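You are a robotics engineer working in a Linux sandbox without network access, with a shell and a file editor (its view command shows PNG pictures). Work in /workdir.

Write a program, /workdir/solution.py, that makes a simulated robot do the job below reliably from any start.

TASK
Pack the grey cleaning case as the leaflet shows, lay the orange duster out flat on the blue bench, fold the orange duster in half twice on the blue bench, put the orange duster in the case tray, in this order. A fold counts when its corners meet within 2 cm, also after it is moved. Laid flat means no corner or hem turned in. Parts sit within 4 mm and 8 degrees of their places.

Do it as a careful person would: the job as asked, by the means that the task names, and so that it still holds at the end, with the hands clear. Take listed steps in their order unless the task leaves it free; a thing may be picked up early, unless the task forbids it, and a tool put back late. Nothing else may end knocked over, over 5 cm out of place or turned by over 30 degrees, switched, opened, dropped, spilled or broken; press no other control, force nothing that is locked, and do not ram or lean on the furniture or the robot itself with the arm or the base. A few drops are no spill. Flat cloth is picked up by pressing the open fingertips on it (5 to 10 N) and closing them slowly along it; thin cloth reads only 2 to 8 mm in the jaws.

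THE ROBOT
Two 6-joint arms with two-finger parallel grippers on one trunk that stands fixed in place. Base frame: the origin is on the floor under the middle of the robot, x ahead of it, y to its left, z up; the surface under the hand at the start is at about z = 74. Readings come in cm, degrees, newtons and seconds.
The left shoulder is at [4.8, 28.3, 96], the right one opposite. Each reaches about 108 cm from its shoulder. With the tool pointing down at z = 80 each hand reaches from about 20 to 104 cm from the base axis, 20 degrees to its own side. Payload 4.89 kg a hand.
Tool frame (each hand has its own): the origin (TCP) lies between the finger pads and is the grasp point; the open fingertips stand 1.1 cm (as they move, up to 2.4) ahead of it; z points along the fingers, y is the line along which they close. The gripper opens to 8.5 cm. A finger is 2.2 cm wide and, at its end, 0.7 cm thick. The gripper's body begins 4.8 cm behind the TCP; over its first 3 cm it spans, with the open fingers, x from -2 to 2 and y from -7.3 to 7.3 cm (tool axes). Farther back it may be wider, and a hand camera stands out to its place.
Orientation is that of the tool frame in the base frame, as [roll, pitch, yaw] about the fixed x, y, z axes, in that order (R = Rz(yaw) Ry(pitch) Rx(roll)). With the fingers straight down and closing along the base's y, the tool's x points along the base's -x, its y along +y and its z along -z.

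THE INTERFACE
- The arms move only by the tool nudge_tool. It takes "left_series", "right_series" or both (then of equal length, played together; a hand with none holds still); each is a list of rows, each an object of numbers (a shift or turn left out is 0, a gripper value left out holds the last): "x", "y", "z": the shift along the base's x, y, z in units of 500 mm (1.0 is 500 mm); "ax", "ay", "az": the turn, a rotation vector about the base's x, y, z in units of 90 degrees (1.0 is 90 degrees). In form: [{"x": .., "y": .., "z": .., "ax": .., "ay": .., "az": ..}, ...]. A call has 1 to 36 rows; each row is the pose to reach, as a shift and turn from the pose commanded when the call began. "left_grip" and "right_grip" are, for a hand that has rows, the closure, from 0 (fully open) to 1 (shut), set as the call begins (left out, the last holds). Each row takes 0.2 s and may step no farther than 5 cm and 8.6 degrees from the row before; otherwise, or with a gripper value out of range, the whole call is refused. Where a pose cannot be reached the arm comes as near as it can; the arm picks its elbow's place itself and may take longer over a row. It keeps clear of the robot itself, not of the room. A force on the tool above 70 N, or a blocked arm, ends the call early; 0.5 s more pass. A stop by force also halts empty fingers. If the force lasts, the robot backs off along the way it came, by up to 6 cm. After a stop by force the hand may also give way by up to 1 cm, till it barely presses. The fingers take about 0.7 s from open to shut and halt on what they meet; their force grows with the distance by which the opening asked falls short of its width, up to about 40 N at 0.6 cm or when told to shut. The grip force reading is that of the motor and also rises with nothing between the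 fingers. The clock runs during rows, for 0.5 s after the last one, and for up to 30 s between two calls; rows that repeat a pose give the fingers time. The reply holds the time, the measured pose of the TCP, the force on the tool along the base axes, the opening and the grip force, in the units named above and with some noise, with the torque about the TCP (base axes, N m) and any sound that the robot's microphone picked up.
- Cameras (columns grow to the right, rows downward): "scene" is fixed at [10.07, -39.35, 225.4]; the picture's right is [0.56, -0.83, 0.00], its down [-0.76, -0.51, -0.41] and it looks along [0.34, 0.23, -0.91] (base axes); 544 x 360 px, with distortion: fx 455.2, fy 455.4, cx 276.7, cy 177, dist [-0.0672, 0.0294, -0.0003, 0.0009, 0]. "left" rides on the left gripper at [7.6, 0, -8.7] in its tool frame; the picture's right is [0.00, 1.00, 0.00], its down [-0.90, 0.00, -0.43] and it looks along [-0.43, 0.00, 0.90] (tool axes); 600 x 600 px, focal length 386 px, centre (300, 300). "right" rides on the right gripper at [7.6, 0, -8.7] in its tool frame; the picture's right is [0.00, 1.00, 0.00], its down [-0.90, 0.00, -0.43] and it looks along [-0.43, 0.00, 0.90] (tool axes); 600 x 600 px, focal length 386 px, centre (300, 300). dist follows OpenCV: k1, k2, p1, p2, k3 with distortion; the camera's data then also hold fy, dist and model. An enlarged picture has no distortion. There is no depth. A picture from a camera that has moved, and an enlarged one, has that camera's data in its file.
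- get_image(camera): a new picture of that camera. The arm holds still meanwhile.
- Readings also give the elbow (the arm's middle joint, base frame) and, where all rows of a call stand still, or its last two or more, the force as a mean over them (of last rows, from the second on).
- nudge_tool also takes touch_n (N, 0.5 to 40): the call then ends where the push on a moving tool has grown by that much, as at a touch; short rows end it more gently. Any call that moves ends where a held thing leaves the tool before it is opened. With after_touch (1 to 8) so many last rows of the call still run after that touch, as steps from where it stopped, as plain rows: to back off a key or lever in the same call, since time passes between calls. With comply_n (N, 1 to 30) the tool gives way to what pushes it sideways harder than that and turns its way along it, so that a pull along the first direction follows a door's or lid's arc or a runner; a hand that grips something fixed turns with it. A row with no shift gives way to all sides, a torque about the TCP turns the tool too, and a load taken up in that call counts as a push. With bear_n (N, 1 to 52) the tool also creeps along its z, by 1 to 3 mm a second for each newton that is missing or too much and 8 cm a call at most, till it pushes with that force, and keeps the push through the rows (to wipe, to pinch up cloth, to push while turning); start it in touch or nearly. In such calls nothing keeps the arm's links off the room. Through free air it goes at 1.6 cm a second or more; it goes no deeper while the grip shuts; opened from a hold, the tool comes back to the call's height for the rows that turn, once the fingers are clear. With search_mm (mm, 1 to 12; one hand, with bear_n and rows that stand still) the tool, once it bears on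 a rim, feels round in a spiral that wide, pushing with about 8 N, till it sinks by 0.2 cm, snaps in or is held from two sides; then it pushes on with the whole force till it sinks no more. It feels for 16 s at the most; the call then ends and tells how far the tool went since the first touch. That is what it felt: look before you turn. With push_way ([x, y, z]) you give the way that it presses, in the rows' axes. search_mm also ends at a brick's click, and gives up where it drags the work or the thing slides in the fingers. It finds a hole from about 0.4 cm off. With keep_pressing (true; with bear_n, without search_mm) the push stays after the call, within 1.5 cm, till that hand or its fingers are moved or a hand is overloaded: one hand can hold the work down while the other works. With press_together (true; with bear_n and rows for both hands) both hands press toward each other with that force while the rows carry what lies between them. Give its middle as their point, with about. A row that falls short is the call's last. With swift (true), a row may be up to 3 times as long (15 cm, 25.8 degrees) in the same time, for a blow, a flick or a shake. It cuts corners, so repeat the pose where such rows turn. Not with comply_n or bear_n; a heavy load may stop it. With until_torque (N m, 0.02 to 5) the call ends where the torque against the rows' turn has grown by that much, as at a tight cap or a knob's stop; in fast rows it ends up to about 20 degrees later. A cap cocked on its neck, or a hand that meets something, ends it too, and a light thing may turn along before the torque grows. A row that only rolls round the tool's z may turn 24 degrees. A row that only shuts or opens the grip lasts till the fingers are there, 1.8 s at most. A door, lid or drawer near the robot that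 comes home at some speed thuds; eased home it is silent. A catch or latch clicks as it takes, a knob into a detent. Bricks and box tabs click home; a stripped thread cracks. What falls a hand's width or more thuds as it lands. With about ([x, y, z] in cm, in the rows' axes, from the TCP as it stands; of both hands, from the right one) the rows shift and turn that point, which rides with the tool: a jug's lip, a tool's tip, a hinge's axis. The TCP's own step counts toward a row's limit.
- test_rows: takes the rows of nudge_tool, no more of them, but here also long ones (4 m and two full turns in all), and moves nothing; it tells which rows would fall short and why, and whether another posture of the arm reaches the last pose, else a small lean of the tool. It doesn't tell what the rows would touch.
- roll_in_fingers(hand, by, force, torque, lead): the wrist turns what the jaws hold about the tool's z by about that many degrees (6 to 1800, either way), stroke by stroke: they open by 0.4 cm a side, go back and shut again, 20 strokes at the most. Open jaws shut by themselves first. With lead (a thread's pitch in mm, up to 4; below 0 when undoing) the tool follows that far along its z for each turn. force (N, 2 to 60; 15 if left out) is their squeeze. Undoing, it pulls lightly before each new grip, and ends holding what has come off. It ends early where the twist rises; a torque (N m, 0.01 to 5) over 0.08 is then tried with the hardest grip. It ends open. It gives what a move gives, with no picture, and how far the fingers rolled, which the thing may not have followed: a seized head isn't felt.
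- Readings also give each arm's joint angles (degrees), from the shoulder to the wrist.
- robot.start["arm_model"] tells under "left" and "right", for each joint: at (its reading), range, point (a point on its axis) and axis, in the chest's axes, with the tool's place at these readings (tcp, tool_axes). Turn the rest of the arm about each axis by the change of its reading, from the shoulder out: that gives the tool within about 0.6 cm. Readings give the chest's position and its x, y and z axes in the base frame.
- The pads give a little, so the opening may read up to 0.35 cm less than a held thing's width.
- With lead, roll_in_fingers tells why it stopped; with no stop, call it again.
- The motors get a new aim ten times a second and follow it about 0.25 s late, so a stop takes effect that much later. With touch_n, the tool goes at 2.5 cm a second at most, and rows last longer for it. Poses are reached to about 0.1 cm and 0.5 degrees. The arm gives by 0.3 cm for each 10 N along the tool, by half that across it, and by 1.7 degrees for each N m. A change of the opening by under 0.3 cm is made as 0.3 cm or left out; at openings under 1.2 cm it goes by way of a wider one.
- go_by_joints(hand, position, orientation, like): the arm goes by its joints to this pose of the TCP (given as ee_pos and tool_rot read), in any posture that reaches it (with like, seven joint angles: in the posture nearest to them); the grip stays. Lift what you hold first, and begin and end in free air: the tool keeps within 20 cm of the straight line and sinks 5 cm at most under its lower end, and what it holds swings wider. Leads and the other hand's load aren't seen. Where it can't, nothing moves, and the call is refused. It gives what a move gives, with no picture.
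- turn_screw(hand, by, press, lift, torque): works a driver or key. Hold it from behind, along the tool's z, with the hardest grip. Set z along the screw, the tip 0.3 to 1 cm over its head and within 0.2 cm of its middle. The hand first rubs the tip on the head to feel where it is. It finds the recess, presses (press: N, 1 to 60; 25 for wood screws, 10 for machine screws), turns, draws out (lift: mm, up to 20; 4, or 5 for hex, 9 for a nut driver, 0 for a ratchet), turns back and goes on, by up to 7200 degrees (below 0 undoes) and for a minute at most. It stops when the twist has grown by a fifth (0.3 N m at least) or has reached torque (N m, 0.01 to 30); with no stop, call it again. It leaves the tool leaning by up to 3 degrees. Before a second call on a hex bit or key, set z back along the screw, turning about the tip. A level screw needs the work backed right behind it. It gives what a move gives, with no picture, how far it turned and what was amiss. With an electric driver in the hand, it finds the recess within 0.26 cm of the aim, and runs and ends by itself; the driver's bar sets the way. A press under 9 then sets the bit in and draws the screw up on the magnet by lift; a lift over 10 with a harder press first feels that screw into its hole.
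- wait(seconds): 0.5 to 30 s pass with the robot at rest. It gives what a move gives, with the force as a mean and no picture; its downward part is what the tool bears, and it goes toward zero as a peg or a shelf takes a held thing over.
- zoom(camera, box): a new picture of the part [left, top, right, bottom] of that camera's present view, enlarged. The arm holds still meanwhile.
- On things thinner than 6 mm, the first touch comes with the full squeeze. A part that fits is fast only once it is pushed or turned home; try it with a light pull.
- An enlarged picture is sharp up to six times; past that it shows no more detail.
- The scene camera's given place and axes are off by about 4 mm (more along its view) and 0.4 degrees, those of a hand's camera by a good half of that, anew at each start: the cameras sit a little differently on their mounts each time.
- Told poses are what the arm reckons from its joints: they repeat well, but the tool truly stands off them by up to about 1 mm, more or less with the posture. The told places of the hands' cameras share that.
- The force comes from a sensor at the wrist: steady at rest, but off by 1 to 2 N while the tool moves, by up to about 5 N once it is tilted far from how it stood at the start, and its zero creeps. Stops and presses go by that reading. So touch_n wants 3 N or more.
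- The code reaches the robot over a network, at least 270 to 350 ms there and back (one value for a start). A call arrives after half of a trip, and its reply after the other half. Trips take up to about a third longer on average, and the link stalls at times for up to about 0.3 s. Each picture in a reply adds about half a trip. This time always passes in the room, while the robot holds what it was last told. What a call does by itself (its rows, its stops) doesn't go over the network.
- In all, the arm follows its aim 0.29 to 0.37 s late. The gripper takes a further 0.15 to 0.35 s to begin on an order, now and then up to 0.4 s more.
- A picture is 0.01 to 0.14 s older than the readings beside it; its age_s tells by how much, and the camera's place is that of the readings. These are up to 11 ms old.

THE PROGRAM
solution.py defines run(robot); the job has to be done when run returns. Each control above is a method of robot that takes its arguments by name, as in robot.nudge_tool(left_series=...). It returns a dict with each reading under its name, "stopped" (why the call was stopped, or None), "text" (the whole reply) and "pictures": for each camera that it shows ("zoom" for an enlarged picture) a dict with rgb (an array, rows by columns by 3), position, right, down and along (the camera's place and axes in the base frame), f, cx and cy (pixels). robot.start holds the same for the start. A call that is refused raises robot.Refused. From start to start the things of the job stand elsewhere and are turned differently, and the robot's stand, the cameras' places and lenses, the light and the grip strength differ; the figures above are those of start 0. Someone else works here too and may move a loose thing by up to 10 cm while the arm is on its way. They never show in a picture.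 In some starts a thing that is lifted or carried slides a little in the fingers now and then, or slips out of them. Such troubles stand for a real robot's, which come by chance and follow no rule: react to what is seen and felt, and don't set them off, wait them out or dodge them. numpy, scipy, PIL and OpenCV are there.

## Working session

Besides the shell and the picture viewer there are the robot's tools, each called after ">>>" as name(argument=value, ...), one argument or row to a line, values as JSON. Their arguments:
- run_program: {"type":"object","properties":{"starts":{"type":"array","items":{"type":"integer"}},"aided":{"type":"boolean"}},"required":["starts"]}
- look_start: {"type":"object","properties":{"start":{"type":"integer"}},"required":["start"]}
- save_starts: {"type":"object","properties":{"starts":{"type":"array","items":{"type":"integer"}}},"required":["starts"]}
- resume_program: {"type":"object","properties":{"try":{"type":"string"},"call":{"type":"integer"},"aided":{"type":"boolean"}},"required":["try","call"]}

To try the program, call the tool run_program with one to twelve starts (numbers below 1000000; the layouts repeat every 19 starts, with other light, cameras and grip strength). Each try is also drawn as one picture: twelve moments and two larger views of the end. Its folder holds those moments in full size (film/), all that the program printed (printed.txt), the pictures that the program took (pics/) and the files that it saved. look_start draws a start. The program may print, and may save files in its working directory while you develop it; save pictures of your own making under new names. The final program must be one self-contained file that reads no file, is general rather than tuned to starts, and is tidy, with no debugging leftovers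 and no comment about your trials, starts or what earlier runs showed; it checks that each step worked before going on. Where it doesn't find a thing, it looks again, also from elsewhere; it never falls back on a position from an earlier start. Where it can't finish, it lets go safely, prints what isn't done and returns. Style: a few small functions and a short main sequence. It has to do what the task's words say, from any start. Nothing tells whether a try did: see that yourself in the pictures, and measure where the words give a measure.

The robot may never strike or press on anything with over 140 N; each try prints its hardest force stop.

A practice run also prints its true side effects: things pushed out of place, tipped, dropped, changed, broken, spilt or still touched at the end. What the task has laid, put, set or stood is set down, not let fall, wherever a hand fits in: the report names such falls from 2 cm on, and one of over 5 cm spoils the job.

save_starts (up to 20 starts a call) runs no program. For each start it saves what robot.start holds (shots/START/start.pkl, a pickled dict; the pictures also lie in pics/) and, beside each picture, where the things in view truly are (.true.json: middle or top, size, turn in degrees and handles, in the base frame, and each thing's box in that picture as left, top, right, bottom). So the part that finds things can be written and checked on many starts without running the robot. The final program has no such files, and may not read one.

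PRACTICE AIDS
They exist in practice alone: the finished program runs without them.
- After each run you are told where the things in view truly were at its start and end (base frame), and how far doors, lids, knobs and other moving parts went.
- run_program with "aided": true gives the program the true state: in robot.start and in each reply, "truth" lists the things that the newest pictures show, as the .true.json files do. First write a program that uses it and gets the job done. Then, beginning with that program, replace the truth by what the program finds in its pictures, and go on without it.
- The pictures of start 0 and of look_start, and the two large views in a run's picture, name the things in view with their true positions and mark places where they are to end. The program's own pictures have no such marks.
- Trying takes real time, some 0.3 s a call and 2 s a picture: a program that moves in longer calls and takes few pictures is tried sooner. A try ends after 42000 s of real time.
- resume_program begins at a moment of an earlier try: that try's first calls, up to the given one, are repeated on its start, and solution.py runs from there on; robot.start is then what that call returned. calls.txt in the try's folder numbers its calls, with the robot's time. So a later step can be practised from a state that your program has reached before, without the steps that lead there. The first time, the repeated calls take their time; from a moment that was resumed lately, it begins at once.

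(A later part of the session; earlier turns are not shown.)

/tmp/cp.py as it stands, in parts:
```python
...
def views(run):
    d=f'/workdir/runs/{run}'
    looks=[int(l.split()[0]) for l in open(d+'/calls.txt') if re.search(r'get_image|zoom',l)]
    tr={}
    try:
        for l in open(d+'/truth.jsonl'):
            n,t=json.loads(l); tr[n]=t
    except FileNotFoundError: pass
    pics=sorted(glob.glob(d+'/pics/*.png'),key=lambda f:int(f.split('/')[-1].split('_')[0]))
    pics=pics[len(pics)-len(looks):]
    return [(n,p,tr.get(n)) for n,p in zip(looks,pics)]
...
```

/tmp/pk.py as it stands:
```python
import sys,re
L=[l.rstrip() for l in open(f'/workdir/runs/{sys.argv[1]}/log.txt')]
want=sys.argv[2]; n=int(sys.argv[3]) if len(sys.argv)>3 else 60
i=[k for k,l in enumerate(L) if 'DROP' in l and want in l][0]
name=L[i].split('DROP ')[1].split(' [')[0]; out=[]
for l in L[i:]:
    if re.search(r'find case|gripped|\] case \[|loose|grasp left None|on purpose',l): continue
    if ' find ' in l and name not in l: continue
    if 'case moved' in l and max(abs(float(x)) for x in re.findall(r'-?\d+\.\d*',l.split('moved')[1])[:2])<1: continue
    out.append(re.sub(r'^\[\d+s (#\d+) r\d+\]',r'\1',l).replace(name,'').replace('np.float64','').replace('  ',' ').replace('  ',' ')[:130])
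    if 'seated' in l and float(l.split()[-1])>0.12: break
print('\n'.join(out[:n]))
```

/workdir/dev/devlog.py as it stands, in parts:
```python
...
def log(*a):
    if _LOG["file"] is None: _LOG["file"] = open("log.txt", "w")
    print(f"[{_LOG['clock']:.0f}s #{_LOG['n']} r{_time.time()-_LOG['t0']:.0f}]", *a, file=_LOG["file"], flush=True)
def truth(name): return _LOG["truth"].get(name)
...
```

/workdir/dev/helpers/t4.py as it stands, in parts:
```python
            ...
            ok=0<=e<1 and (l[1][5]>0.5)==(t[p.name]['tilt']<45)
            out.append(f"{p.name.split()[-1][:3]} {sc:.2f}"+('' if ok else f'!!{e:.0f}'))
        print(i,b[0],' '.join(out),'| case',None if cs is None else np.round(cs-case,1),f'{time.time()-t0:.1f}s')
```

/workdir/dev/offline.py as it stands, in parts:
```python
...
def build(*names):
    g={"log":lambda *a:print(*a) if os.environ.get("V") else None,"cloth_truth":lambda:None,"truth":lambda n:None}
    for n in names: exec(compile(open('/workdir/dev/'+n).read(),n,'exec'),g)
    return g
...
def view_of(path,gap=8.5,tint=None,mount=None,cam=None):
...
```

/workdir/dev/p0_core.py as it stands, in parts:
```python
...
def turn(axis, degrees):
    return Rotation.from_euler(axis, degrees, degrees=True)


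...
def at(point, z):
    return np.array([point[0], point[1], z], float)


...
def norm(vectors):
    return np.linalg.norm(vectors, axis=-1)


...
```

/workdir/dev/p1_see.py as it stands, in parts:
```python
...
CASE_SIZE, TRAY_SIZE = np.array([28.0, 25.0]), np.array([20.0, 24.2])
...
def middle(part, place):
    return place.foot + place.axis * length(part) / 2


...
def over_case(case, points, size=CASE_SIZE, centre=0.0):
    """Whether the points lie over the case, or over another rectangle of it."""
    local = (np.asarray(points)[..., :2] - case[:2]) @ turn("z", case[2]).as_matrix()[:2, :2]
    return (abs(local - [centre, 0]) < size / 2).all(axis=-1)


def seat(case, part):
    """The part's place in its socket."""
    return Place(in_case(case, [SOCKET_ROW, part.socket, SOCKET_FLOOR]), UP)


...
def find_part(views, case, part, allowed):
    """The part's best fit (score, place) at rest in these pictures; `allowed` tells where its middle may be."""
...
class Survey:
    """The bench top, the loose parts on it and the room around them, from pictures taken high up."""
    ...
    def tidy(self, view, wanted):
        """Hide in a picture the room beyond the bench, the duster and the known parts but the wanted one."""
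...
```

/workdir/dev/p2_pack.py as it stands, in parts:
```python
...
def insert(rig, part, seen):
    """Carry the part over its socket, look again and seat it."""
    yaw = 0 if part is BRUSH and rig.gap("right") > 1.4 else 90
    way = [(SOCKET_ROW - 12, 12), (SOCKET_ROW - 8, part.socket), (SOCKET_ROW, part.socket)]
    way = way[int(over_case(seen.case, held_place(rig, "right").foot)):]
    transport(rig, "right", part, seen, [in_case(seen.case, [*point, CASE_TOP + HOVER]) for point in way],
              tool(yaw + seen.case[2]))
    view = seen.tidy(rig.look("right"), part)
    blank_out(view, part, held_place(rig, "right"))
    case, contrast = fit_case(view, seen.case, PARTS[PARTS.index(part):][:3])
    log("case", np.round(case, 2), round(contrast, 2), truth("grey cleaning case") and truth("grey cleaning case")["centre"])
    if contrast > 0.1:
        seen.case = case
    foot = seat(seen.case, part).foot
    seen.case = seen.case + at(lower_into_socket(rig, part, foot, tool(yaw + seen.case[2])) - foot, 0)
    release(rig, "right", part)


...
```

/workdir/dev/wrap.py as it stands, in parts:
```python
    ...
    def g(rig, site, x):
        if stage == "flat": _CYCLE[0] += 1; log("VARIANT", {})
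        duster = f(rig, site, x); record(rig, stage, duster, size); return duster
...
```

```bash
cd /workdir; python3 /tmp/pk.py 081_start17 brush 9; python3 - <<'E'
import json,re
for s in (17,21,28):
    last=None;o=[]
    for l in open(f'runs/081_start{s}/truth.jsonl'):
        n,t=json.loads(l)
        for q in t:
            if q['name'].startswith('grey'):
                c=q['centre'][:2]
                if last and abs(c[0]-last[1][0])+abs(c[1]-last[1][1])>0.7: o.append((last,n,c))
                last=(n,c)
    print(s,o)
for s in (16,30,28):
    for l in open(f'runs/081_start{s}/log.txt'):
        m=re.search(r'REC (\d+) (flat|one|two|tray) ([\d.]+!?) \d+ (\[\[.*\]\]) \[',l)
        h=re.search(r'corner height (\S+)',l)
        if m: print(('\n%d '%s if m[2]=='flat' else '')+m[2],m[3],[c[2] for c in json.loads(m[4])],end=' ')
        if h: print('h',h[1],end=' ')
E
cat > /tmp/oi.py <<'E'
# offline: inspect events
import sys,os,re,glob,json,pickle; sys.path[:0]=['/tmp','/workdir/dev']; os.chdir('/workdir/dev')
import cp
from offline import *
def events():
    for d in sorted(glob.glob('/workdir/runs/08[0-9]_start*')):
        run=os.path.basename(d)
        if not os.path.exists(d+'/truth.jsonl'): continue
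        lines=open(d+'/log.txt').read().splitlines(); V=cp.views(run); idx={n:i for i,(n,p,t) in enumerate(V)}
        mount=np.array(re.search(r'calibration \[(.*?)\]','\n'.join(lines)).group(1).split(),float)[:6]; done=set()
        for k,l in enumerate(lines):
            if 'INSPECT' not in l: continue
            n=int(re.search(r'#(\d+)',l)[1]); f=[x for x in lines[k-3:k] if f'#{n} ' in x and ' find ' in x]
            if not f or n not in idx: continue
            part=[P for P in PARTS if P.name in f[0]][0]; i=idx[n]; tr={}
            for _,_,t in V[:i+1]:
                for q in t or []: tr[q['name']]=q
            c=np.array(tr[part.name]['centre']); g=tr['grey cleaning case']; yaw=[v for kk,v in g.items() if 'turn' in kk][0]
            case=np.array([*g['centre'][:2],yaw+90]); key=(part.name,*np.round(c))
            if key in done or not over_case(case,c,CASE_SIZE+8): continue
            done.add(key); j=i-1
            while 'left' not in V[j][1]: j-=1
            yield run,n,part,c,case,mount,[V[j][1],V[j+1][1]],[V[m][1] for m in range(j+2,i+1)]
bad=tot=0
for run,n,part,c,case,mount,pics,insp in events():
    if len(sys.argv)>1 and sys.argv[1] not in part.name: continue
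    vs=[view_of(p[:-4],mount=mount if 'right' in p else None) for p in pics]
    seen=Survey(vs,case,PARTS[PARTS.index(part):][:1],0.3); pl=seen.places.get(part)
    seen.places={P:seat(case,P) for P in PARTS[:PARTS.index(part)]}
    vi=[seen.tidy(view_of(p[:-4],mount=mount if 'right' in p else None),part) for p in insp]
    sc,pl=find_part(vi,case,part,lambda q:norm(q-c)<12); e=middle(part,pl)-c if pl else np.ones(3)*9; tot+=1
    if norm(e)>0.75 or sc<0.36: bad+=norm(e)>0.75; print(run[:3]+run[9:],n,part.name[-5:],'local',turn('z',-case[2]).apply(c-at(case,74)).round(1),f'{sc:.2f}',e.round(1),pl and pl.axis.round(1),flush=True)
print(bad,'of',tot)
E
timeout 500 python3 /tmp/oi.py
```

```text
#153 DROP [ 5. -3.3]
#162 find 0.21 [ 80.8 -20.3 74.8 -0.8 0.5 0. ]
#165 find 0.94 [ 73.3 -41.9 74.8 0.5 0.9 0. ]
#167 close look 0.61 [ 73.27 -41.99 74.8 57.94] [(0.35)]
#179 case moved [0.2 6. 8. ]
#184 find 0.82 [ 54.1 -10. 76.8 -0. -0.9 0.3]
#184 grasp left (-91.50000000000001, 2.5)
#186 close look 0.62 [ 54.37 -9.7 76.77 -88.69] [(0.33)]
#203 lowered [ 0.04 0.07 -0.12] [0.4, 1.3, 1.1]
17 [((126, [53.3, -34.0]), 127, [53.2, -33.3]), ((171, [53.2, -33.3]), 172, [53.2, -27.3])]
21 [((128, [53.3, -29.0]), 129, [52.7, -28.6])]
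28 [((208, [48.3, -39.1]), 209, [46.5, -40.3])]

16 flat 0 [0.8, 0.1, 0.3, 0.1] one 0.9 [1.5, 0.3, 0.1, 0.7] two 1.4 [0.8, 1.0, 1.5, 0.1] h 1.63 
16 flat 0 [0.1, 0.5, 0.1, 0.8] one 0.4 [0.7, 0.1, 0.2, 0.9] two 1.2 [0.6, 1.3, 1.3, 0.7] h 1.44 
16 flat 0 [0.1, 0.1, 0.1, 0.4] one 1.1 [0.9, 0.9, 0.3, 0.5] 
16 flat 0 [1.3, 0.5, 0.1, 0.1] one 1.4 [1.5, 0.1, 0.3, 0.5] two 2.2 [0.2, 1.9, 0.2, 0.5] h 1.96 
16 flat 0 [1.3, 0.8, 0.1, 1.3] one 2.1 [0.1, 0.1, 0.7, 2.1] two 2.2 [2.2, 0.1, 0.4, 0.6] h 2.27 
16 flat 0 [1.3, 1.0, 0.3, 0.6] one 1.1 [0.1, 0.1, 0.9, 1.2] two 2.1 [2.0, 0.1, 0.7, 0.8] h 1.99 
16 flat 0 [0.1, 0.1, 0.2, 0.1] one 2.3! [0.4, 0.6, 0.4, 0.1] 
16 flat 0 [1.2, 0.9, 0.1, 0.8] one 1.4 [1.5, 1.1, 0.4, 0.1] two 1.0 [0.6, 0.7, 0.9, 0.1] h 1.14 tray 1.1 [1.1, 1.0, 1.2, 0.5] 
30 flat 0 [0.1, 0.1, 0.7, 0.1] one 0.6 [0.7, 0.3, 0.1, 0.6] two 1.9 [0.6, 0.7, 1.9, 0.1] h 1.94 
30 flat 0 [0.5, 0.3, 0.1, 0.2] one 0.6 [0.1, 0.1, 0.2, 0.4] two 1.5 [0.1, 1.4, 1.2, 0.3] h 1.31 
30 flat 0 [0.1, 2.1, 0.5, 0.1] one 0.7 [0.1, 0.1, 0.7, 0.2] two 2.3 [0.1, 2.3, 1.2, 0.2] h 2.3 
30 flat 0 [0.7, 0.1, 0.4, 0.7] one 0.9 [0.1, 0.8, 1.0, 0.9] two 1.5 [1.7, 0.3, 0.5, 0.9] h 1.76 
30 flat 0 [0.7, 0.1, 0.8, 0.5] one 1.3 [1.4, 0.4, 0.2, 0.2] two 1.6 [0.8, 1.6, 1.7, 0.1] h 1.79 
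30 flat 0 [1.3, 0.1, 0.1, 0.7] one 0.9 [0.1, 0.3, 0.8, 0.1] two 2.3 [0.1, 0.2, 1.2, 1.9] tray 2.4 [0.5, 0.6, 1.7, 2.3] 
28 flat 0 [0.6, 0.1, 0.1, 0.1] one 0.7 [0.1, 0.1, 0.5, 0.3] two 1.3 [1.4, 0.1, 0.5, 1.1] h 1.56 
28 flat 0 [0.5, 0.2, 0.4, 0.1] one 1.1 [0.1, 0.3, 1.5, 0.5] two 1.4 [0.1, 0.3, 0.4, 1.1] h 1.2 tray 1.6 [0.5, 0.6, 0.8, 1.5] Traceback (most recent call last):
  File "/tmp/oi.py", line 25, in <module>
    for run,n,part,c,case,mount,pics,insp in events():
                                             ~~~~~~^^
  File "/tmp/oi.py", line 18, in events
    c=np.array(tr[part.name]['centre']); g=tr['grey cleaning case']; yaw=[v for kk,v in g.items() if 'turn' in kk][0]
                                                                         ~~~~~~~~~~~~~~~~~~~~~~~~~~~~~~~~~~~~~~~~~^^^
IndexError: list index out of range
```

```bash
cd /workdir; ls; ls dev; wc -l dev/p*.py; cat dev/mk.sh
```

```text
__pycache__
dev
pics
runs
shots
solution.py
start0
view
base.py
cm.py
cyc.py
data.py
devlog.py
exp1.py
exp2.py
geo.py
helpers
main_pack.py
mk.sh
mont.py
offline.py
old_along.txt
old_along2.txt
old_clamp.txt
old_crease.txt
old_edge1.txt
old_edge2.txt
old_laying.txt
old_laying2.txt
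old_laying3.txt
old_p1_c14.txt
old_p2_c14.txt
old_p3.txt
old_p3_c10.txt
old_p3_c11.txt
old_p3_c12.txt
old_p3_c13.txt
old_p3_c14.txt
old_p3_c8.txt
old_p4.txt
old_p4_c10a.txt
old_p4_c10b.txt
old_p4_c11.txt
old_p4_c12.txt
old_p4_c13.txt
old_p4_c14.txt
old_p4_c8.txt
old_p4_c9a.txt
old_p4b.txt
old_scoop.txt
old_sweep.txt
old_sweep2.txt
p0_core.py
p1_see.py
p2_pack.py
p3_cloth.py
p4_fold.py
p5_main.py
table.py
v.py
wrap.py
x1.py
x10.py
x11.py
x12.py
x13.py
x14.py
x15.py
x2.py
x3.py
x4.py
x5.py
x6.py
x7.py
x8.py
x9.py
  307 dev/p0_core.py
  408 dev/p1_see.py
  402 dev/p2_pack.py
  392 dev/p3_cloth.py
  166 dev/p4_fold.py
   35 dev/p5_main.py
 1710 total
#!/bin/bash
cd /workdir/dev; cat p0_core.py p1_see.py p2_pack.py p3_cloth.py p4_fold.py p5_main.py devlog.py "$@" > ../solution.py; python3 -m py_compile ../solution.py && wc -l ../solution.py
```

```bash
cd /workdir/dev; cat p0_core.py
```

```text
"""Pack the cleaning case, lay the duster flat, fold it twice and put it in the case's tray.

Lengths are in cm and angles in degrees, in the robot's base frame. A tool pose is a pair
(position, Rotation).
"""
from collections import namedtuple
from copy import deepcopy
from itertools import permutations, product

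import cv2
import numpy as np
from scipy.ndimage import distance_transform_edt, gaussian_filter1d, map_coordinates, maximum_filter
from scipy.optimize import least_squares
from scipy.spatial.transform import Rotation

BENCH_Z = 74.0
UP = np.array([0.0, 0.0, 1.0])
HANDS = ("left", "right")
SIDE = {"left": 1, "right": -1}
OTHER = {"left": "right", "right": "left"}
OPEN = 8.5
ROW_TIME = 0.2


class Failed(Exception):
    """A step did not work and cannot be put right."""


# ---------------------------------------------------------------- geometry

def turn(axis, degrees):
    return Rotation.from_euler(axis, degrees, degrees=True)


DOWN = turn("y", 180)


def tool(yaw=0.0, tilt=0.0, roll=0.0):
    """Fingers down, closing across `yaw`; `tilt` points them along yaw, `roll` to its left."""
    return turn("z", yaw) * turn("y", -tilt) * turn("x", roll) * DOWN


def tool_angles(hand, rotation):
    """The yaw, tilt and roll of a tool rotation, the yaw within the range of this hand's wrist."""
    yaw, pitch, roll = (rotation * DOWN.inv()).as_euler("ZYX", degrees=True)
    return np.array([wrap(yaw + 25 * SIDE[hand]) - 25 * SIDE[hand], -pitch, roll])


def at(point, z):
    return np.array([point[0], point[1], z], float)


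def heading(degrees):
    return np.array([np.cos(np.radians(degrees)), np.sin(np.radians(degrees)), 0.0])


def bearing(vector):
    return float(np.degrees(np.arctan2(vector[1], vector[0])))


def wrap(degrees, period=360):
    return (degrees + period / 2) % period - period / 2


def norm(vectors):
    return np.linalg.norm(vectors, axis=-1)


def unit(vector):
    return vector / max(norm(vector), 1e-9)


def swing(start, end):
    """The shortest rotation that takes one direction to another."""
    return Rotation.align_vectors([end], [start])[0]


def ring(count):
    angles = np.arange(count) * 2 * np.pi / count
    return np.stack([np.cos(angles), np.sin(angles), 0 * angles], axis=1)


def tip_length(gap):
    """How far the fingertips stand ahead of the TCP at this opening."""
    return float(np.interp(gap, [0, 2, 4, 6, OPEN], [2.4, 2.4, 2.25, 1.9, 1.1]))


def climb(score, start, steps, halvings):
    """Pattern search for the maximum of `score`; returns the value and the place."""
    place, steps = np.array(start, float), np.array(steps, float)
    best = score(place)
    for _ in range(halvings):
        for _ in range(12):
            trials = [place + sign * move for move in np.diag(steps) if move.any() for sign in (1, -1)]
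            values = [score(trial) for trial in trials]
            if max(values) <= best:
                break
            best, place = max(values), trials[int(np.argmax(values))]
        steps /= 2
    return best, place


def reaches(hand, position, rotation):
    """Whether the pose lies well inside the arm's reach and its wrist's range."""
    finger, side = rotation.apply(UP), SIDE[hand]
    wrist = position - 24.2 * finger - [6.0, 42.0 * side, 96.0]
    distance = norm(wrist[:2])
    if distance < 24:
        return False
    shoulder = bearing(wrist) + side * np.degrees(np.arcsin(12.7 / distance))
    across = heading(shoulder + 90)
    forearm_end = wrist - 10 * unit(np.cross(finger, across))
    stretch = np.hypot(forearm_end @ heading(shoulder), forearm_end[2])
    twist = tool_angles(hand, rotation)[0] - shoulder
    return 16 < stretch < 79.5 and abs(twist) < 168 and abs(finger @ across) < 0.94


# ---------------------------------------------------------------- pictures

UNSEEN, BENCH, RED, GREEN, YELLOW, WHITE, BLUE, DARK, BROWN, ORANGE, GREY = range(11)


def log_colours(rgb):
    """Warmth (red over blue), greenness and lightness of each pixel, as logarithms."""
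    red, green, blue = np.log(cv2.GaussianBlur(rgb.astype(np.float32), (0, 0), 0.9) + 4).transpose(2, 0, 1)
    return red - blue, green - (red + blue) / 2, (red + green + blue) / 3


def bench_tint(rgb):
    """Warmth and greenness of the blue bench as this camera shows it."""
    warm, green, light = log_colours(rgb)
    blue = (warm < -0.15) & (abs(green) < 0.1) & (light > np.median(light))
    return np.median(warm[blue]), np.median(green[blue])


class View:
    """A hand camera's picture, placed in the base frame and sorted into colours."""

    def __init__(self, picture, tint, mount, hand_hulls):
        self.picture = picture
        self.focal, self.centre = picture["f"], np.array([picture["cx"], picture["cy"]]) - 0.5
        self.grey = cv2.GaussianBlur(picture["rgb"].astype(np.float32).mean(axis=2), (0, 0), 0.8)
        self.remount(mount)
        warm, green, light = log_colours(picture["rgb"])
        self.warm, self.green = warm - tint[0], green - tint[1]
        self.colours = self.sort_colours(light)
        for hull in hand_hulls:
            self.fill(self.colours, hull, UNSEEN)

    def remount(self, mount):
        """Correct the told camera by a shift and a turn in its own axes."""
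        told = np.array([self.picture[name] for name in ("right", "down", "along")])
        self.position = self.picture["position"] + mount[:3] @ told
        self.axes = Rotation.from_rotvec(mount[3:], degrees=True).as_matrix() @ told

    def sort_colours(self, light):
        warm, green = self.warm, self.green
        like_bench = (abs(warm) < 0.16) & (abs(green) < 0.06)
        lit = like_bench & (light > 4.2)
        light -= np.median(light[lit]) if lit.mean() > 0.02 else 5.0
        glaring = self.picture["rgb"][..., 0] > 235
        rules = [
            (like_bench & (light > -0.85), BENCH),
            ((green > 0.09) & (warm < 0.35), GREEN),
            ((green < -0.09) & (warm < 0.05) & (light > -1.2), BLUE),
            ((green < -0.22) & (warm > 0.25), RED),
            ((warm > 0.85) & (green > -0.11) & (warm / 2 - green > 0.48 - 0.15 * glaring), ORANGE),
            ((warm > 0.55) & (green > 0.0), YELLOW),
            ((warm > 0.5) & (green < -0.07) & (light < -0.3), BROWN),
            (light > -0.25, WHITE),
        ]
        return np.select(*zip(*rules), DARK).astype(np.uint8)

    def pixels(self, points):
        local = (np.asarray(points, float) - self.position) @ self.axes.T
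        return self.centre + self.focal * local[..., :2] / np.maximum(local[..., 2:], 0.5)

    def rays(self, pixels):
        flat = (np.asarray(pixels, float) - self.centre) / self.focal
        return np.concatenate([flat, np.ones_like(flat[..., :1])], axis=-1) @ self.axes

    def on_level(self, pixels, z):
        """Where the pixels' rays meet the level plane at height z."""
        rays = self.rays(pixels)
        return self.position + rays * (z - self.position[2]) / np.minimum(rays[..., 2:], -1e-3)

    def ground(self, z):
        """Where each pixel's ray meets the level plane at height z."""
        return self.on_level(np.moveaxis(np.indices(self.colours.shape)[::-1], 0, -1), z)

    def sample(self, image, points, order=0):
        """The image's values at these points of the room; 0 outside the picture."""
        pixels = self.pixels(points)
        return map_coordinates(image, [pixels[..., 1], pixels[..., 0]], order=order)

    def fill(self, image, points, value, origin=(0, 0)):
        """Paint the outline of a convex body into an image."""
        corners = np.clip((self.pixels(points) - origin) * 16, -1e5, 1e5)
        cv2.fillConvexPoly(image, cv2.convexHull(np.round(corners).astype(np.int32)), int(value), shift=4)


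# ---------------------------------------------------------------- arms

class Rig:
    """Both arms and their cameras."""

    def __init__(self, robot):
        self.robot, self.state = robot, robot.start
        self.tint = {hand: bench_tint(robot.start["pictures"][hand]["rgb"]) for hand in HANDS}
        self.mount = {hand: np.zeros(6) for hand in HANDS}
        self.held = {}

    def position(self, hand):
        return np.array(self.state[f"{hand}_ee_pos"])

    def rotation(self, hand):
        return Rotation.from_euler("xyz", self.state[f"{hand}_tool_rot"], degrees=True)

    def pose(self, hand):
        return self.position(hand), self.rotation(hand)

    def gap(self, hand):
        return self.state[f"{hand}_finger_gap"]

    def play(self, paths, gaps=None, **options):
        """Run through one pose a row for each hand; returns why it was stopped, if it was."""
        options.update({f"{hand}_grip": float(np.clip(1 - gap / OPEN, 0, 1)) for hand, gap in (gaps or {}).items()})
        for first in range(0, max(map(len, paths.values())), 36):
            for hand, path in paths.items():
                position, rotation = self.pose(hand)
                rows = [[*(p - position) / 50, *(r * rotation.inv()).as_rotvec(degrees=True) / 90]
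                        for p, r in path[first:first + 36]]
                options[f"{hand}_series"] = [dict(zip(("x", "y", "z", "ax", "ay", "az"), map(float, row)))
                                             for row in rows]
            try:
                self.state = self.robot.nudge_tool(**options)
            except self.robot.Refused as refusal:
                return str(refusal)
            if self.state["stopped"]:
                return self.state["stopped"]
        missed = max(norm(self.position(hand) - path[-1][0]) for hand, path in paths.items())
        return "out of reach" if missed > 2 and "out of reach" in self.state["text"] else None

    def move(self, routes, speed=22.0, settle=0, **options):
        """Take each hand through its list of poses, in step, starting and ending gently."""
        keys = {hand: np.array([[*p, *tool_angles(hand, r)] for p, r in [self.pose(hand), *route]])
                for hand, route in routes.items()}
        legs = np.diff(list(keys.values()), axis=1)
        rows = np.maximum(norm(legs[..., :3]) / speed, norm(legs[..., 3:]) / 36).max(axis=0) / ROW_TIME
        times = []
        for leg, count in enumerate(rows):
            ease_in = [0.4] if leg == 0 and count > 1 else []
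            ease_out = [0.6, 0.25] if leg == len(rows) - 1 and count > 1 else []
            steps = np.array(ease_in + [1.0] * max(int(np.ceil(count - sum(ease_in + ease_out))), 1) + ease_out)
            times += list(leg + np.cumsum(steps) / steps.sum())
        times += [len(rows)] * settle
        paths = {}
        for hand, key in keys.items():
            values = np.stack([np.interp(times, range(len(key)), column) for column in key.T], axis=1)
            paths[hand] = [(value[:3], tool(*value[3:])) for value in values]
        return self.play(paths, **options)

    def go(self, hand, *poses, gap=None, **options):
        return self.move({hand: poses}, gaps=None if gap is None else {hand: gap}, **options)

    def shift(self, hand, offset, **options):
        return self.go(hand, (self.position(hand) + offset, self.rotation(hand)), **options)

    def grip(self, gaps, rows=1, **options):
        return self.play({hand: [self.pose(hand)] * rows for hand in gaps}, gaps, **options)

    def press(self, hands, force):
        """Bear down with the fingertips, from just above the work, until each hand feels most of this force."""
        free = {hand: min(self.state[f"{hand}_force"][2], 2) for hand in hands}
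        for _ in range(6):
            self.play({hand: [self.pose(hand)] * 4 for hand in hands}, bear_n=force)
            if all(self.state[f"{hand}_force"][2] - free[hand] > force - 2.8 for hand in hands):
                return

    def hulls(self, hand):
        """Convex bodies that cover the gripper, to mask it in pictures."""
        position, rotation = self.pose(hand)
        half, tip = self.gap(hand) / 2, tip_length(self.gap(hand))
        bodies = [product((-2.5, 2.5), (-4.2, 4.2), (-7.8, -4.6))]
        for side in (1, -1):
            bodies.append(product((-1.3, 1.3), (side * (half - 0.2), side * (half + 1.1)), (tip + 0.2, tip - 4)))
            bodies.append([*product((-2.1, 2.1), (side * (half - 0.2), side * (half + 3.2)), (tip - 3.7,)),
                           *product((-2.1, 2.1), (side * 0.5, side * 7.5), (-6.5,))])
        return [position + rotation.apply(list(body)) for body in bodies]

    def look(self, hand, box=None):
        if box is None:
            picture = self.robot.get_image(camera=hand)["pictures"][hand]
        else:
            picture = self.robot.zoom(camera=hand, box=box)["pictures"]["zoom"]
        return View(picture, self.tint[hand], self.mount[hand], self.hulls(hand))

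    def look_at(self, hand, points, margin=25):
        """An enlarged picture that holds these points."""
        position, rotation = self.pose(hand)
        local = rotation.inv().apply(np.reshape(points, (-1, 3)) - position) - [7.6, 0, -8.7]
        local = local @ np.array([[0, 1, 0], [-0.902, 0, -0.431], [-0.431, 0, 0.902]]).T
        pixels = 300 + self.robot.start["pictures"][hand]["f"] * local[:, :2] / local[:, 2:]
        half = float(np.clip(np.ptp(pixels, axis=0).max() / 2 + margin, 60, 300))
        middle = np.clip((pixels.min(axis=0) + pixels.max(axis=0)) / 2, half, 600 - half)
        return self.look(hand, [int(value) for value in (*(middle - half), *(middle + half))])
```

```bash
cd /workdir/dev; cat p1_see.py
```

```text
# ---------------------------------------------------------------- the parts and the case

# sections: (from, to, radius, colours) up from the foot; mark: its telling colour and that colour's height;
# socket: its place along the row; hole: the socket's half widths; hold: the fingertips' height on it.
Part = namedtuple("Part", "name sections mark socket hole hold")
CAN, TUBE, JAR, BRUSH, BOTTLE, VIAL = PARTS = (
    Part("contact cleaner can", ((0, 9.1, 2.25, (RED,)), (9.1, 9.55, 2.2, (WHITE,)), (9.55, 12.45, 2.05, (RED,))),
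         (RED, 8.0), 9.65, (2.35, 2.35), 7.5),
    Part("swab tube", ((0, 7.6, 1.25, (GREEN,)), (7.6, 8.8, 1.36, (WHITE,))),
         (GREEN, 3.8), 5.05, (1.35, 1.35), 6.2),
    Part("polish jar", ((0, 4.2, 2.0, (YELLOW,)), (4.2, 5.5, 2.08, (DARK, WHITE))),
         (YELLOW, 2.1), 0.7, (2.1, 2.1), 3.5),
    Part("dusting brush", ((0, 8.5, 0.65, (DARK,)), (8.5, 10.05, 0.6, (WHITE, DARK)), (10.05, 12.2, 0.5, (YELLOW,))),
         (YELLOW, 11.1), -3.3, (0.7, 0.9), 7.0),
    Part("spirit bottle", ((0, 5.7, 1.7, (WHITE,)), (5.7, 8.2, 0.9, (BLUE,))),
         (BLUE, 7.3), -6.9, (1.8, 1.8), 3.7),
    Part("dial oil vial", ((0, 5.1, 0.85, (BROWN, DARK, ORANGE)), (5.1, 7.8, 0.63, (DARK,))),
         (BROWN, 4.2), -10.6, (0.94, 0.94), 3.6),
)
CASE_SIZE, TRAY_SIZE = np.array([28.0, 25.0]), np.array([20.0, 24.2])
CASE_TOP, SOCKET_FLOOR, TRAY_FLOOR = BENCH_Z + 3.6, BENCH_Z + 0.55, BENCH_Z + 0.4
SOCKET_ROW, TRAY_MIDDLE = 10.3, -3.6
# The likeness from which a part counts as found, and from which it is worth a closer look.
SURE, LIKELY = 0.43, 0.3

# Where a part is: the middle of its foot and the direction to its cap.
Place = namedtuple("Place", "foot axis")


def length(part):
    return part.sections[-1][1]


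def radius(part):
    return 0.8 if part is BRUSH else max(section[2] for section in part.sections)


def stands(place):
    return place.axis[2] > 0.7


def middle(part, place):
    return place.foot + place.axis * length(part) / 2


def either_way(part, place):
    """The place, and for a lying part also the same place end for end."""
    return [place] if stands(place) else [place, Place(place.foot + place.axis * length(part), -place.axis)]


def solids(part, place, extra=0.0):
    """The rim points of each of the part's sections."""
    first = unit(np.cross(place.axis, [0.1, 0.2, 0.3]))
    rim = ring(24)[:, :2] @ np.array([first, np.cross(place.axis, first)])
    return [np.concatenate([place.foot + level * place.axis + (size + extra) * rim
                            for level in (low - extra, high + extra)]) for low, high, size, _ in part.sections]


def colour_worth(colours):
    """What each colour counts where a section of these colours should show."""
    worth = np.zeros(GREY + 1)
    worth[[BENCH, GREY]] = -0.4, 0.2 if DARK in colours else -0.6
    worth[list(colours)] = 1
    return worth


def likeness(view, part, place):
    """How well the picture shows the part there (up to 1), and how much of it is in view."""
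    bodies = solids(part, place)
    outline = view.pixels(np.concatenate(bodies))
    halo = max(int(0.35 * view.focal / norm(view.position - place.foot)), 5)
    low = np.maximum(outline.min(axis=0) - halo - 1, 0).astype(int)
    high = np.minimum(outline.max(axis=0) + halo + 2, view.colours.shape[::-1]).astype(int)
    if (high - low < 3).any():
        return 0.0, 0.0
    seen = view.colours[low[1]:high[1], low[0]:high[0]]
    drawn = np.zeros_like(seen)
    level = (view.position - place.foot) @ place.axis
    for index in np.argsort([-abs(level - (section[0] + section[1]) / 2) for section in part.sections]):
        view.fill(drawn, bodies[index], index + 2, low)
    fringe, around = (cv2.dilate(drawn, np.ones((2 * size + 1,) * 2, np.uint8)) > 0 for size in (1, halo))
    drawn[around & ~fringe] = 1
    counts = np.bincount((drawn * 11 + seen).ravel(), minlength=55).reshape(5, 11)[1:len(bodies) + 2]
    counts[:, UNSEEN] = 0
    areas = counts.sum(axis=1) + 1e-6
    right = np.array([row @ colour_worth(section[3]) for row, section in zip(counts[1:], part.sections)])
    weights = areas[1:] ** 0.5
    alone = counts[0, [BENCH, GREY]].sum() / areas[0]
    score = (right / areas[1:]) @ weights / weights.sum() * (0.15 + 0.85 * alone)
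    return score, min(areas[1:].sum() / cv2.contourArea(cv2.convexHull(outline.astype(np.float32))), 1.0)


def joint_likeness(views, part, place):
    scores, shares = np.transpose([likeness(view, part, place) for view in views])
    return scores @ shares / max(shares.sum(), 0.7)


def best_likeness(views, part, place):
    """The joint likeness, allowing each camera to be off by a few millimetres."""
    shifts = [Place(place.foot + [x, y, 0], place.axis) for x, y in product((-0.3, -0.15, 0, 0.15, 0.3), repeat=2)]
    scores, shares = np.transpose([max(likeness(view, part, shifted) for shifted in shifts) for view in views])
    return scores @ shares / max(shares.sum(), 0.7)


def in_case(case, points):
    """Base-frame places of points given from the case's middle; case is (x, y, yaw)."""
    return turn("z", case[2]).apply(points) + at(case, 0)


def over_case(case, points, size=CASE_SIZE, centre=0.0):
    """Whether the points lie over the case, or over another rectangle of it."""
    local = (np.asarray(points)[..., :2] - case[:2]) @ turn("z", case[2]).as_matrix()[:2, :2]
    return (abs(local - [centre, 0]) < size / 2).all(axis=-1)


def seat(case, part):
    """The part's place in its socket."""
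    return Place(in_case(case, [SOCKET_ROW, part.socket, SOCKET_FLOOR]), UP)


def floor_under(case, points):
    """The height of the tray's floor, the case's top or the bench under these points."""
    zones = [over_case(case, points, TRAY_SIZE, TRAY_MIDDLE), over_case(case, points)]
    return np.select(zones, [TRAY_FLOOR, CASE_TOP], BENCH_Z)


def at_rest(case, part, place):
    """The place, raised, lowered or tipped so that the part rests on what is under it."""
    centre, way = middle(part, place), heading(bearing(place.axis))
    if stands(place):
        socket = seat(case, part)
        return socket if norm((centre - socket.foot)[:2]) < 1 else Place(at(centre, floor_under(case, centre)), UP)
    steps = np.linspace(0.1, length(part) / 2 - 0.7, 25)
    behind, ahead = (floor_under(case, centre + np.outer(sign * steps, way)) for sign in (-1, 1))
    slopes = (ahead - behind[:, None]) / (steps + steps[:, None])
    heights = behind[:, None] + slopes * steps[:, None]
    slope = np.clip(slopes.flat[np.argmax(heights)], -0.9, 0.9)
    axis = unit(way + slope * UP)
    return Place(at(centre, heights.max() + radius(part) * np.hypot(1, slope)) - axis * length(part) / 2, axis)


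def oddness(part, place):
    """A small handicap for a lying part that does not lie flat on the bench."""
    return 0 if stands(place) else 0.015 * (middle(part, place)[2] - radius(part) - BENCH_Z)


def fit_part(views, part, place, halvings, case=None, free=False):
    """Move a guessed place till it fits best; returns score and place.

    It keeps its height, or rests on the `case` and the bench, or moves `free` in space.
    """
    centre = middle(part, place)

    def placed(values):
        axis = Rotation.from_rotvec(values[3:], degrees=True).apply(place.axis)
        moved = Place(centre + values[:3] - axis * length(part) / 2, axis)
        return moved if case is None else at_rest(case, part, moved)

    def merit(values):
        trial = placed(values)
        return joint_likeness(views, part, trial) - oddness(part, trial)

    steps = [0.6, 0.6, 0.6 * free, 8 * free, 8 * free, 0 if stands(place) else 6]
    best, values = climb(merit, np.zeros(6), steps, halvings)
    return best, placed(values)


def guesses(view, case, part):
    """For each patch of the part's telling colour, a list of standing places and one of lying places."""
    colour, level = part.mark
    blur = 0.3 * radius(part) * view.focal / (view.position[2] - BENCH_Z)
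    patch = cv2.GaussianBlur((view.colours == colour).astype(np.float32), (0, 0), blur) > 0.25
    for pixel in cv2.connectedComponentsWithStats(patch.astype(np.uint8))[3][1:]:
        raised = over_case(case, view.on_level(pixel, CASE_TOP), CASE_SIZE + length(part))
        for axes, heights in (([UP], (-1.5, 0, 1.5, 3.5)), (ring(36), (0, 2, 3.6, 6)[:1 + 3 * raised])):
            rest = level if len(axes) == 1 else radius(part)
            yield [at_rest(case, part, Place(view.on_level(pixel, BENCH_Z + rest + height) - axis * level, axis))
                   for axis, height in product(axes, heights)]


def find_part(views, case, part, allowed):
    """The part's best fit (score, place) at rest in these pictures; `allowed` tells where its middle may be."""
    fits = []
    for view in views:
        groups = [[place for place in group if allowed(middle(part, place))] for group in guesses(view, case, part)]
        for group in list(filter(None, groups))[:24]:
            fits.append(fit_part(views, part, max(group, key=lambda place: likeness(view, part, place)[0]), 1, case))
    places = [fit_part(views, part, place, 3, case)[1]
              for _, rough in sorted(fits, key=lambda fit: -fit[0])[:3] for place in either_way(part, rough)]
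    score, place = max(((best_likeness(views, part, place) - oddness(part, place), place) for place in places),
                       key=lambda fit: fit[0], default=(0, None))
    log(f"find {part.name} {score:.2f}", place and np.round([*middle(part, place), *place.axis], 1))
    return score, place


def blank_out(view, part, place):
    """Hide a known part, so that it is not taken for another."""
    for body in solids(part, place, 0.3):
        view.fill(view.colours, body, UNSEEN)


def shows_seated(view, case, part):
    """Whether the part's telling colour shows above its socket."""
    colour, level = part.mark
    level = max(level, CASE_TOP - SOCKET_FLOOR + 0.6)
    size = next(size for _, high, size, _ in part.sections if high > level)
    flank = seat(case, part).foot + level * UP + 0.9 * size * ring(24)
    share = np.mean(view.sample(view.colours, flank + [[[0, 0, -0.3]], [[0, 0, 0]], [[0, 0, 0.3]]]) == colour)
    log(f"seated {part.name} {share:.2f}")
    return share > 0.12


def socket_rims(parts):
    """Points on the sockets' rims, from the case's middle, and their outward directions."""
    points, outward = [], []
    for part in parts:
        if part is BRUSH:
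            normals = np.repeat(ring(4), 3, axis=0)
            offsets = normals * [*part.hole, 0] + np.cross(UP, normals) * np.tile([-0.35, 0, 0.35], 4)[:, None]
        else:
            normals = ring(40)
            offsets = normals * part.hole[0]
        points.append(offsets + [SOCKET_ROW, part.socket, CASE_TOP])
        outward.append(normals)
    return np.concatenate(points), np.concatenate(outward)


def rim_contrast(view, case, parts, width):
    """How much lighter the case is just outside the sockets' rims than just inside."""
    points, outward = socket_rims(parts)
    outer, inner = (view.sample(view.grey, in_case(case, points + sign * width * outward), 1) for sign in (1, -1))
    usable = (view.sample(view.colours, in_case(case, points + width * outward)) != UNSEEN) & (inner > 0)
    return float(np.mean(np.clip((outer - inner) / (outer + 5), -0.3, 0.3) * usable))


def rim_edges(view, case, parts):
    """Pixels at which the sockets' rims show, with the rim points they belong to."""
    points, outward = socket_rims(parts)
    steps = np.arange(-0.25, 0.251, 0.01)
    lines = in_case(case, (points[:, None] + steps[:, None] * outward[:, None]).reshape(-1, 3))
    lines = lines.reshape(len(points), -1, 3)
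    grey = view.sample(view.grey, lines, 1)
    rise = (grey[:, 10:] - grey[:, :-10]) / (grey[:, -8:].mean(axis=1, keepdims=True) + 5)
    peak = rise.max(axis=1, keepdims=True)
    weights = np.maximum(rise - 0.7 * peak, 0) + 1e-9
    offsets = weights @ steps[5:-5] / weights.sum(axis=1)
    good = (peak[:, 0] > 0.09) & (peak[:, 0] < 0.75) & (abs(offsets) < 0.17)
    good &= (view.sample(view.colours, lines) != UNSEEN).all(axis=1)
    return view.pixels(in_case(case, points + offsets[:, None] * outward))[good], points[good], outward[good]


def rim_errors(view, edges, case):
    pixels, points, outward = edges
    seen = view.on_level(pixels, CASE_TOP)
    return np.sum((seen - in_case(case, points)) * turn("z", case[2]).apply(outward), axis=1)


def fit_case(view, guess, parts, span=1.5):
    """The case's place from the rims of these parts' empty sockets, and the rims' contrast."""
    pivot = np.array([SOCKET_ROW, np.mean([part.socket for part in parts]), 0])
    start = in_case(guess, pivot)[:2]

    def placed(values):
        return np.array([*(values[:2] - turn("z", values[2]).apply(pivot)[:2]), values[2]])

    shifts = np.arange(-span, span + 0.01, 0.25)
    grid = [np.array([*start, guess[2]]) + (x, y, 0) for x, y in product(shifts, shifts)]
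    values = max(grid, key=lambda trial: rim_contrast(view, placed(trial), parts, 0.2))
    turning = 1.5 if len(parts) > 1 else 0
    for width in (0.2, 0.1):
        _, values = climb(lambda trial: rim_contrast(view, placed(trial), parts, width),
                          values, [width, width, turning], 2)
    for _ in range(2):
        edges = rim_edges(view, placed(values), parts)
        if len(edges[0]) < 8:
            return guess, 0.0
        values = least_squares(lambda trial: np.append(rim_errors(view, edges, placed(trial)),
                                                       0.03 * (trial[2] - guess[2])),
                               values, loss="soft_l1", f_scale=0.02).x
    return placed(values), rim_contrast(view, placed(values), parts, 0.1)


def calibrate(views, case):
    """The camera's true mounting and the case's place, from the sockets seen from several poses."""
    edges = [rim_edges(view, fit_case(view, case, PARTS)[0], PARTS) for view in views]

    def errors(values):
        for view in views:
            view.remount(values[:6])
        misses = np.concatenate([rim_errors(view, edge, values[6:]) for view, edge in zip(views, edges)])
        return np.append(0.05 * np.arctan(misses / 0.05), 0.25 * values[:6])

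    fit = least_squares(errors, [0] * 6 + [*case])
    log("calibration", np.round(fit.x, 3), np.std(fit.fun), np.mean(fit.fun), len(fit.fun))
    return fit.x[:6], fit.x[6:]


class Plan:
    """A grid of cells on a level plane, to lay pictures out as seen from above."""

    def __init__(self, low=(20, -85), high=(110, 80), cell=0.5):
        self.low, self.cell = np.array(low, float), cell
        self.cells = np.stack(np.meshgrid(*(np.arange(a, b, cell) for a, b in zip(low, high)), indexing="ij"), axis=-1)

    def points(self, z):
        return np.dstack([self.cells, np.full(self.cells.shape[:2], z)])

    def colours(self, views, z):
        return np.array([view.sample(view.colours, self.points(z)) for view in views])

    def value(self, image, points):
        index = np.clip(np.rint((np.asarray(points)[..., :2] - self.low) / self.cell), 0, np.array(image.shape) - 1)
        return image[tuple(np.moveaxis(index.astype(int), -1, 0))]

    def outline(self, points):
        """The cells inside the convex outline of these points."""
        index = np.rint((np.asarray(points)[:, :2] - self.low) / self.cell).astype(np.int32)
        return cv2.fillConvexPoly(np.zeros(self.cells.shape[:2], np.uint8), cv2.convexHull(index[:, ::-1].copy()), 1) > 0

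    def opened(self, mask, size):
        """The mask without what is narrower than size."""
        return cv2.morphologyEx(mask.astype(np.uint8), cv2.MORPH_OPEN, np.ones((int(size / self.cell) | 1,) * 2)) > 0

    def distance(self, mask):
        """How far each cell is from the mask."""
        return distance_transform_edt(~mask) * self.cell if mask.any() else np.full(mask.shape, 99.0)


def largest(mask):
    """The largest connected patch of the mask."""
    count, labels, stats, _ = cv2.connectedComponentsWithStats(mask.astype(np.uint8))
    return labels == 1 + np.argmax(stats[1:, cv2.CC_STAT_AREA]) if count > 1 else mask


def find_case(view):
    """The case's rough place from a picture that shows all of it, or None."""
    plan = Plan(cell=0.4)
    colours = plan.colours([view], CASE_TOP - 1)[0]
    offsets = Plan((-22, -22), (22.2, 22.2), plan.cell).cells
    fits = []
    for yaw in range(-40, 41, 2):
        inside, around = (over_case(np.array([0, 0, yaw]), offsets, CASE_SIZE + extra) for extra in (0.5, 4))
        seen, dark, seen_around, bare = (
            cv2.filter2D(mask.astype(np.float32), -1, zone / zone.sum()) for mask, zone in (
                (colours != UNSEEN, inside), (np.isin(colours, (DARK, GREY)), inside),
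                (colours != UNSEEN, around & ~inside), (colours == BENCH, around & ~inside)))
        merit = dark / np.maximum(seen, 0.85) * bare / np.maximum(seen_around, 0.7)
        fits.append((merit.max(), *plan.cells.reshape(-1, 2)[np.argmax(merit)], yaw))
    log("find case", np.round(max(fits), 2))
    return np.array(max(fits)[1:]) if max(fits)[0] > 0.55 else None


def mark_case(view, case):
    """Tell the case's plain grey and the tray's shaded walls from the darker things on it."""
    on_case = over_case(case, view.ground(CASE_TOP - 1), CASE_SIZE + 1)
    walls = (over_case(case, view.ground(CASE_TOP), TRAY_SIZE + 0.6, TRAY_MIDDLE)
             & ~over_case(case, view.ground(TRAY_FLOOR), TRAY_SIZE - 0.6, TRAY_MIDDLE))
    plain = np.isin(view.colours, (DARK, WHITE)) & on_case
    if plain.any():
        shade = view.grey / np.median(view.grey[plain])
        view.colours[plain & (walls | (shade > 0.68)) & ((shade < 1.6) | (view.colours == DARK))] = GREY
    view.colours[on_case & (view.colours == ORANGE)] = BROWN


class Survey:
    """The bench top, the loose parts on it and the room around them, from pictures taken high up."""

    def __init__(self, views, case, parts, least):
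        self.plan = plan = Plan()
        self.case = case
        bare = (plan.colours(views, BENCH_Z) == BENCH).any(axis=0)
        top = plan.outline(plan.cells[largest(plan.opened(bare, 2.5)) | over_case(case, plan.cells, CASE_SIZE + 6)])
        self.inside = plan.distance(~top) - plan.distance(top)
        self.walls = over_case(case, plan.cells) & ~over_case(case, plan.cells, TRAY_SIZE - 0.6, TRAY_MIDDLE)
        self.places = {part: seat(case, part) for part in PARTS if part not in parts}
        for view in views:
            self.tidy(view, None)
        for part in parts:
            score, place = find_part(views, case, part, lambda point: plan.value(self.inside, point) > -1.5 and point[0] < 100)
            if score > (least if part is parts[0] else SURE):
                self.places[part] = place
                for view in views:
                    blank_out(view, part, place)
        covered = ~bare & (plan.colours(views, BENCH_Z) != UNSEEN).any(axis=0)
        self.taken = plan.opened(covered & (self.inside > 1) & ~over_case(case, plan.cells, CASE_SIZE + 4), 1.5)

    def tidy(self, view, wanted):
        """Hide in a picture the room beyond the bench, the duster and the known parts but the wanted one."""
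        beyond = self.plan.value(self.inside, view.ground(BENCH_Z)) < 0.8
        view.colours[beyond & np.isin(view.colours, (DARK, BROWN, WHITE, ORANGE))] = UNSEEN
        kernel = np.ones((int(view.focal / (view.position[2] - BENCH_Z)) * 2 + 1,) * 2, np.uint8)
        duster = cv2.dilate(cv2.erode((view.colours == ORANGE).astype(np.uint8), kernel), kernel, iterations=2)
        view.colours[(duster > 0) & np.isin(view.colours, (ORANGE, BROWN))] = BENCH
        mark_case(view, self.case)
        for part in self.places.keys() - {wanted}:
            blank_out(view, part, self.places[part])
        return view

    def footprint(self, part):
        return self.plan.outline(np.concatenate(solids(part, self.places[part])))

    def room(self, part, low=False):
        """How far each cell is from the things other than this part; `low` counts the case's walls too."""
        taken = self.taken | self.walls & low
        for other in self.places.keys() - {part}:
            taken |= self.footprint(other)
        return self.plan.distance(taken)
```

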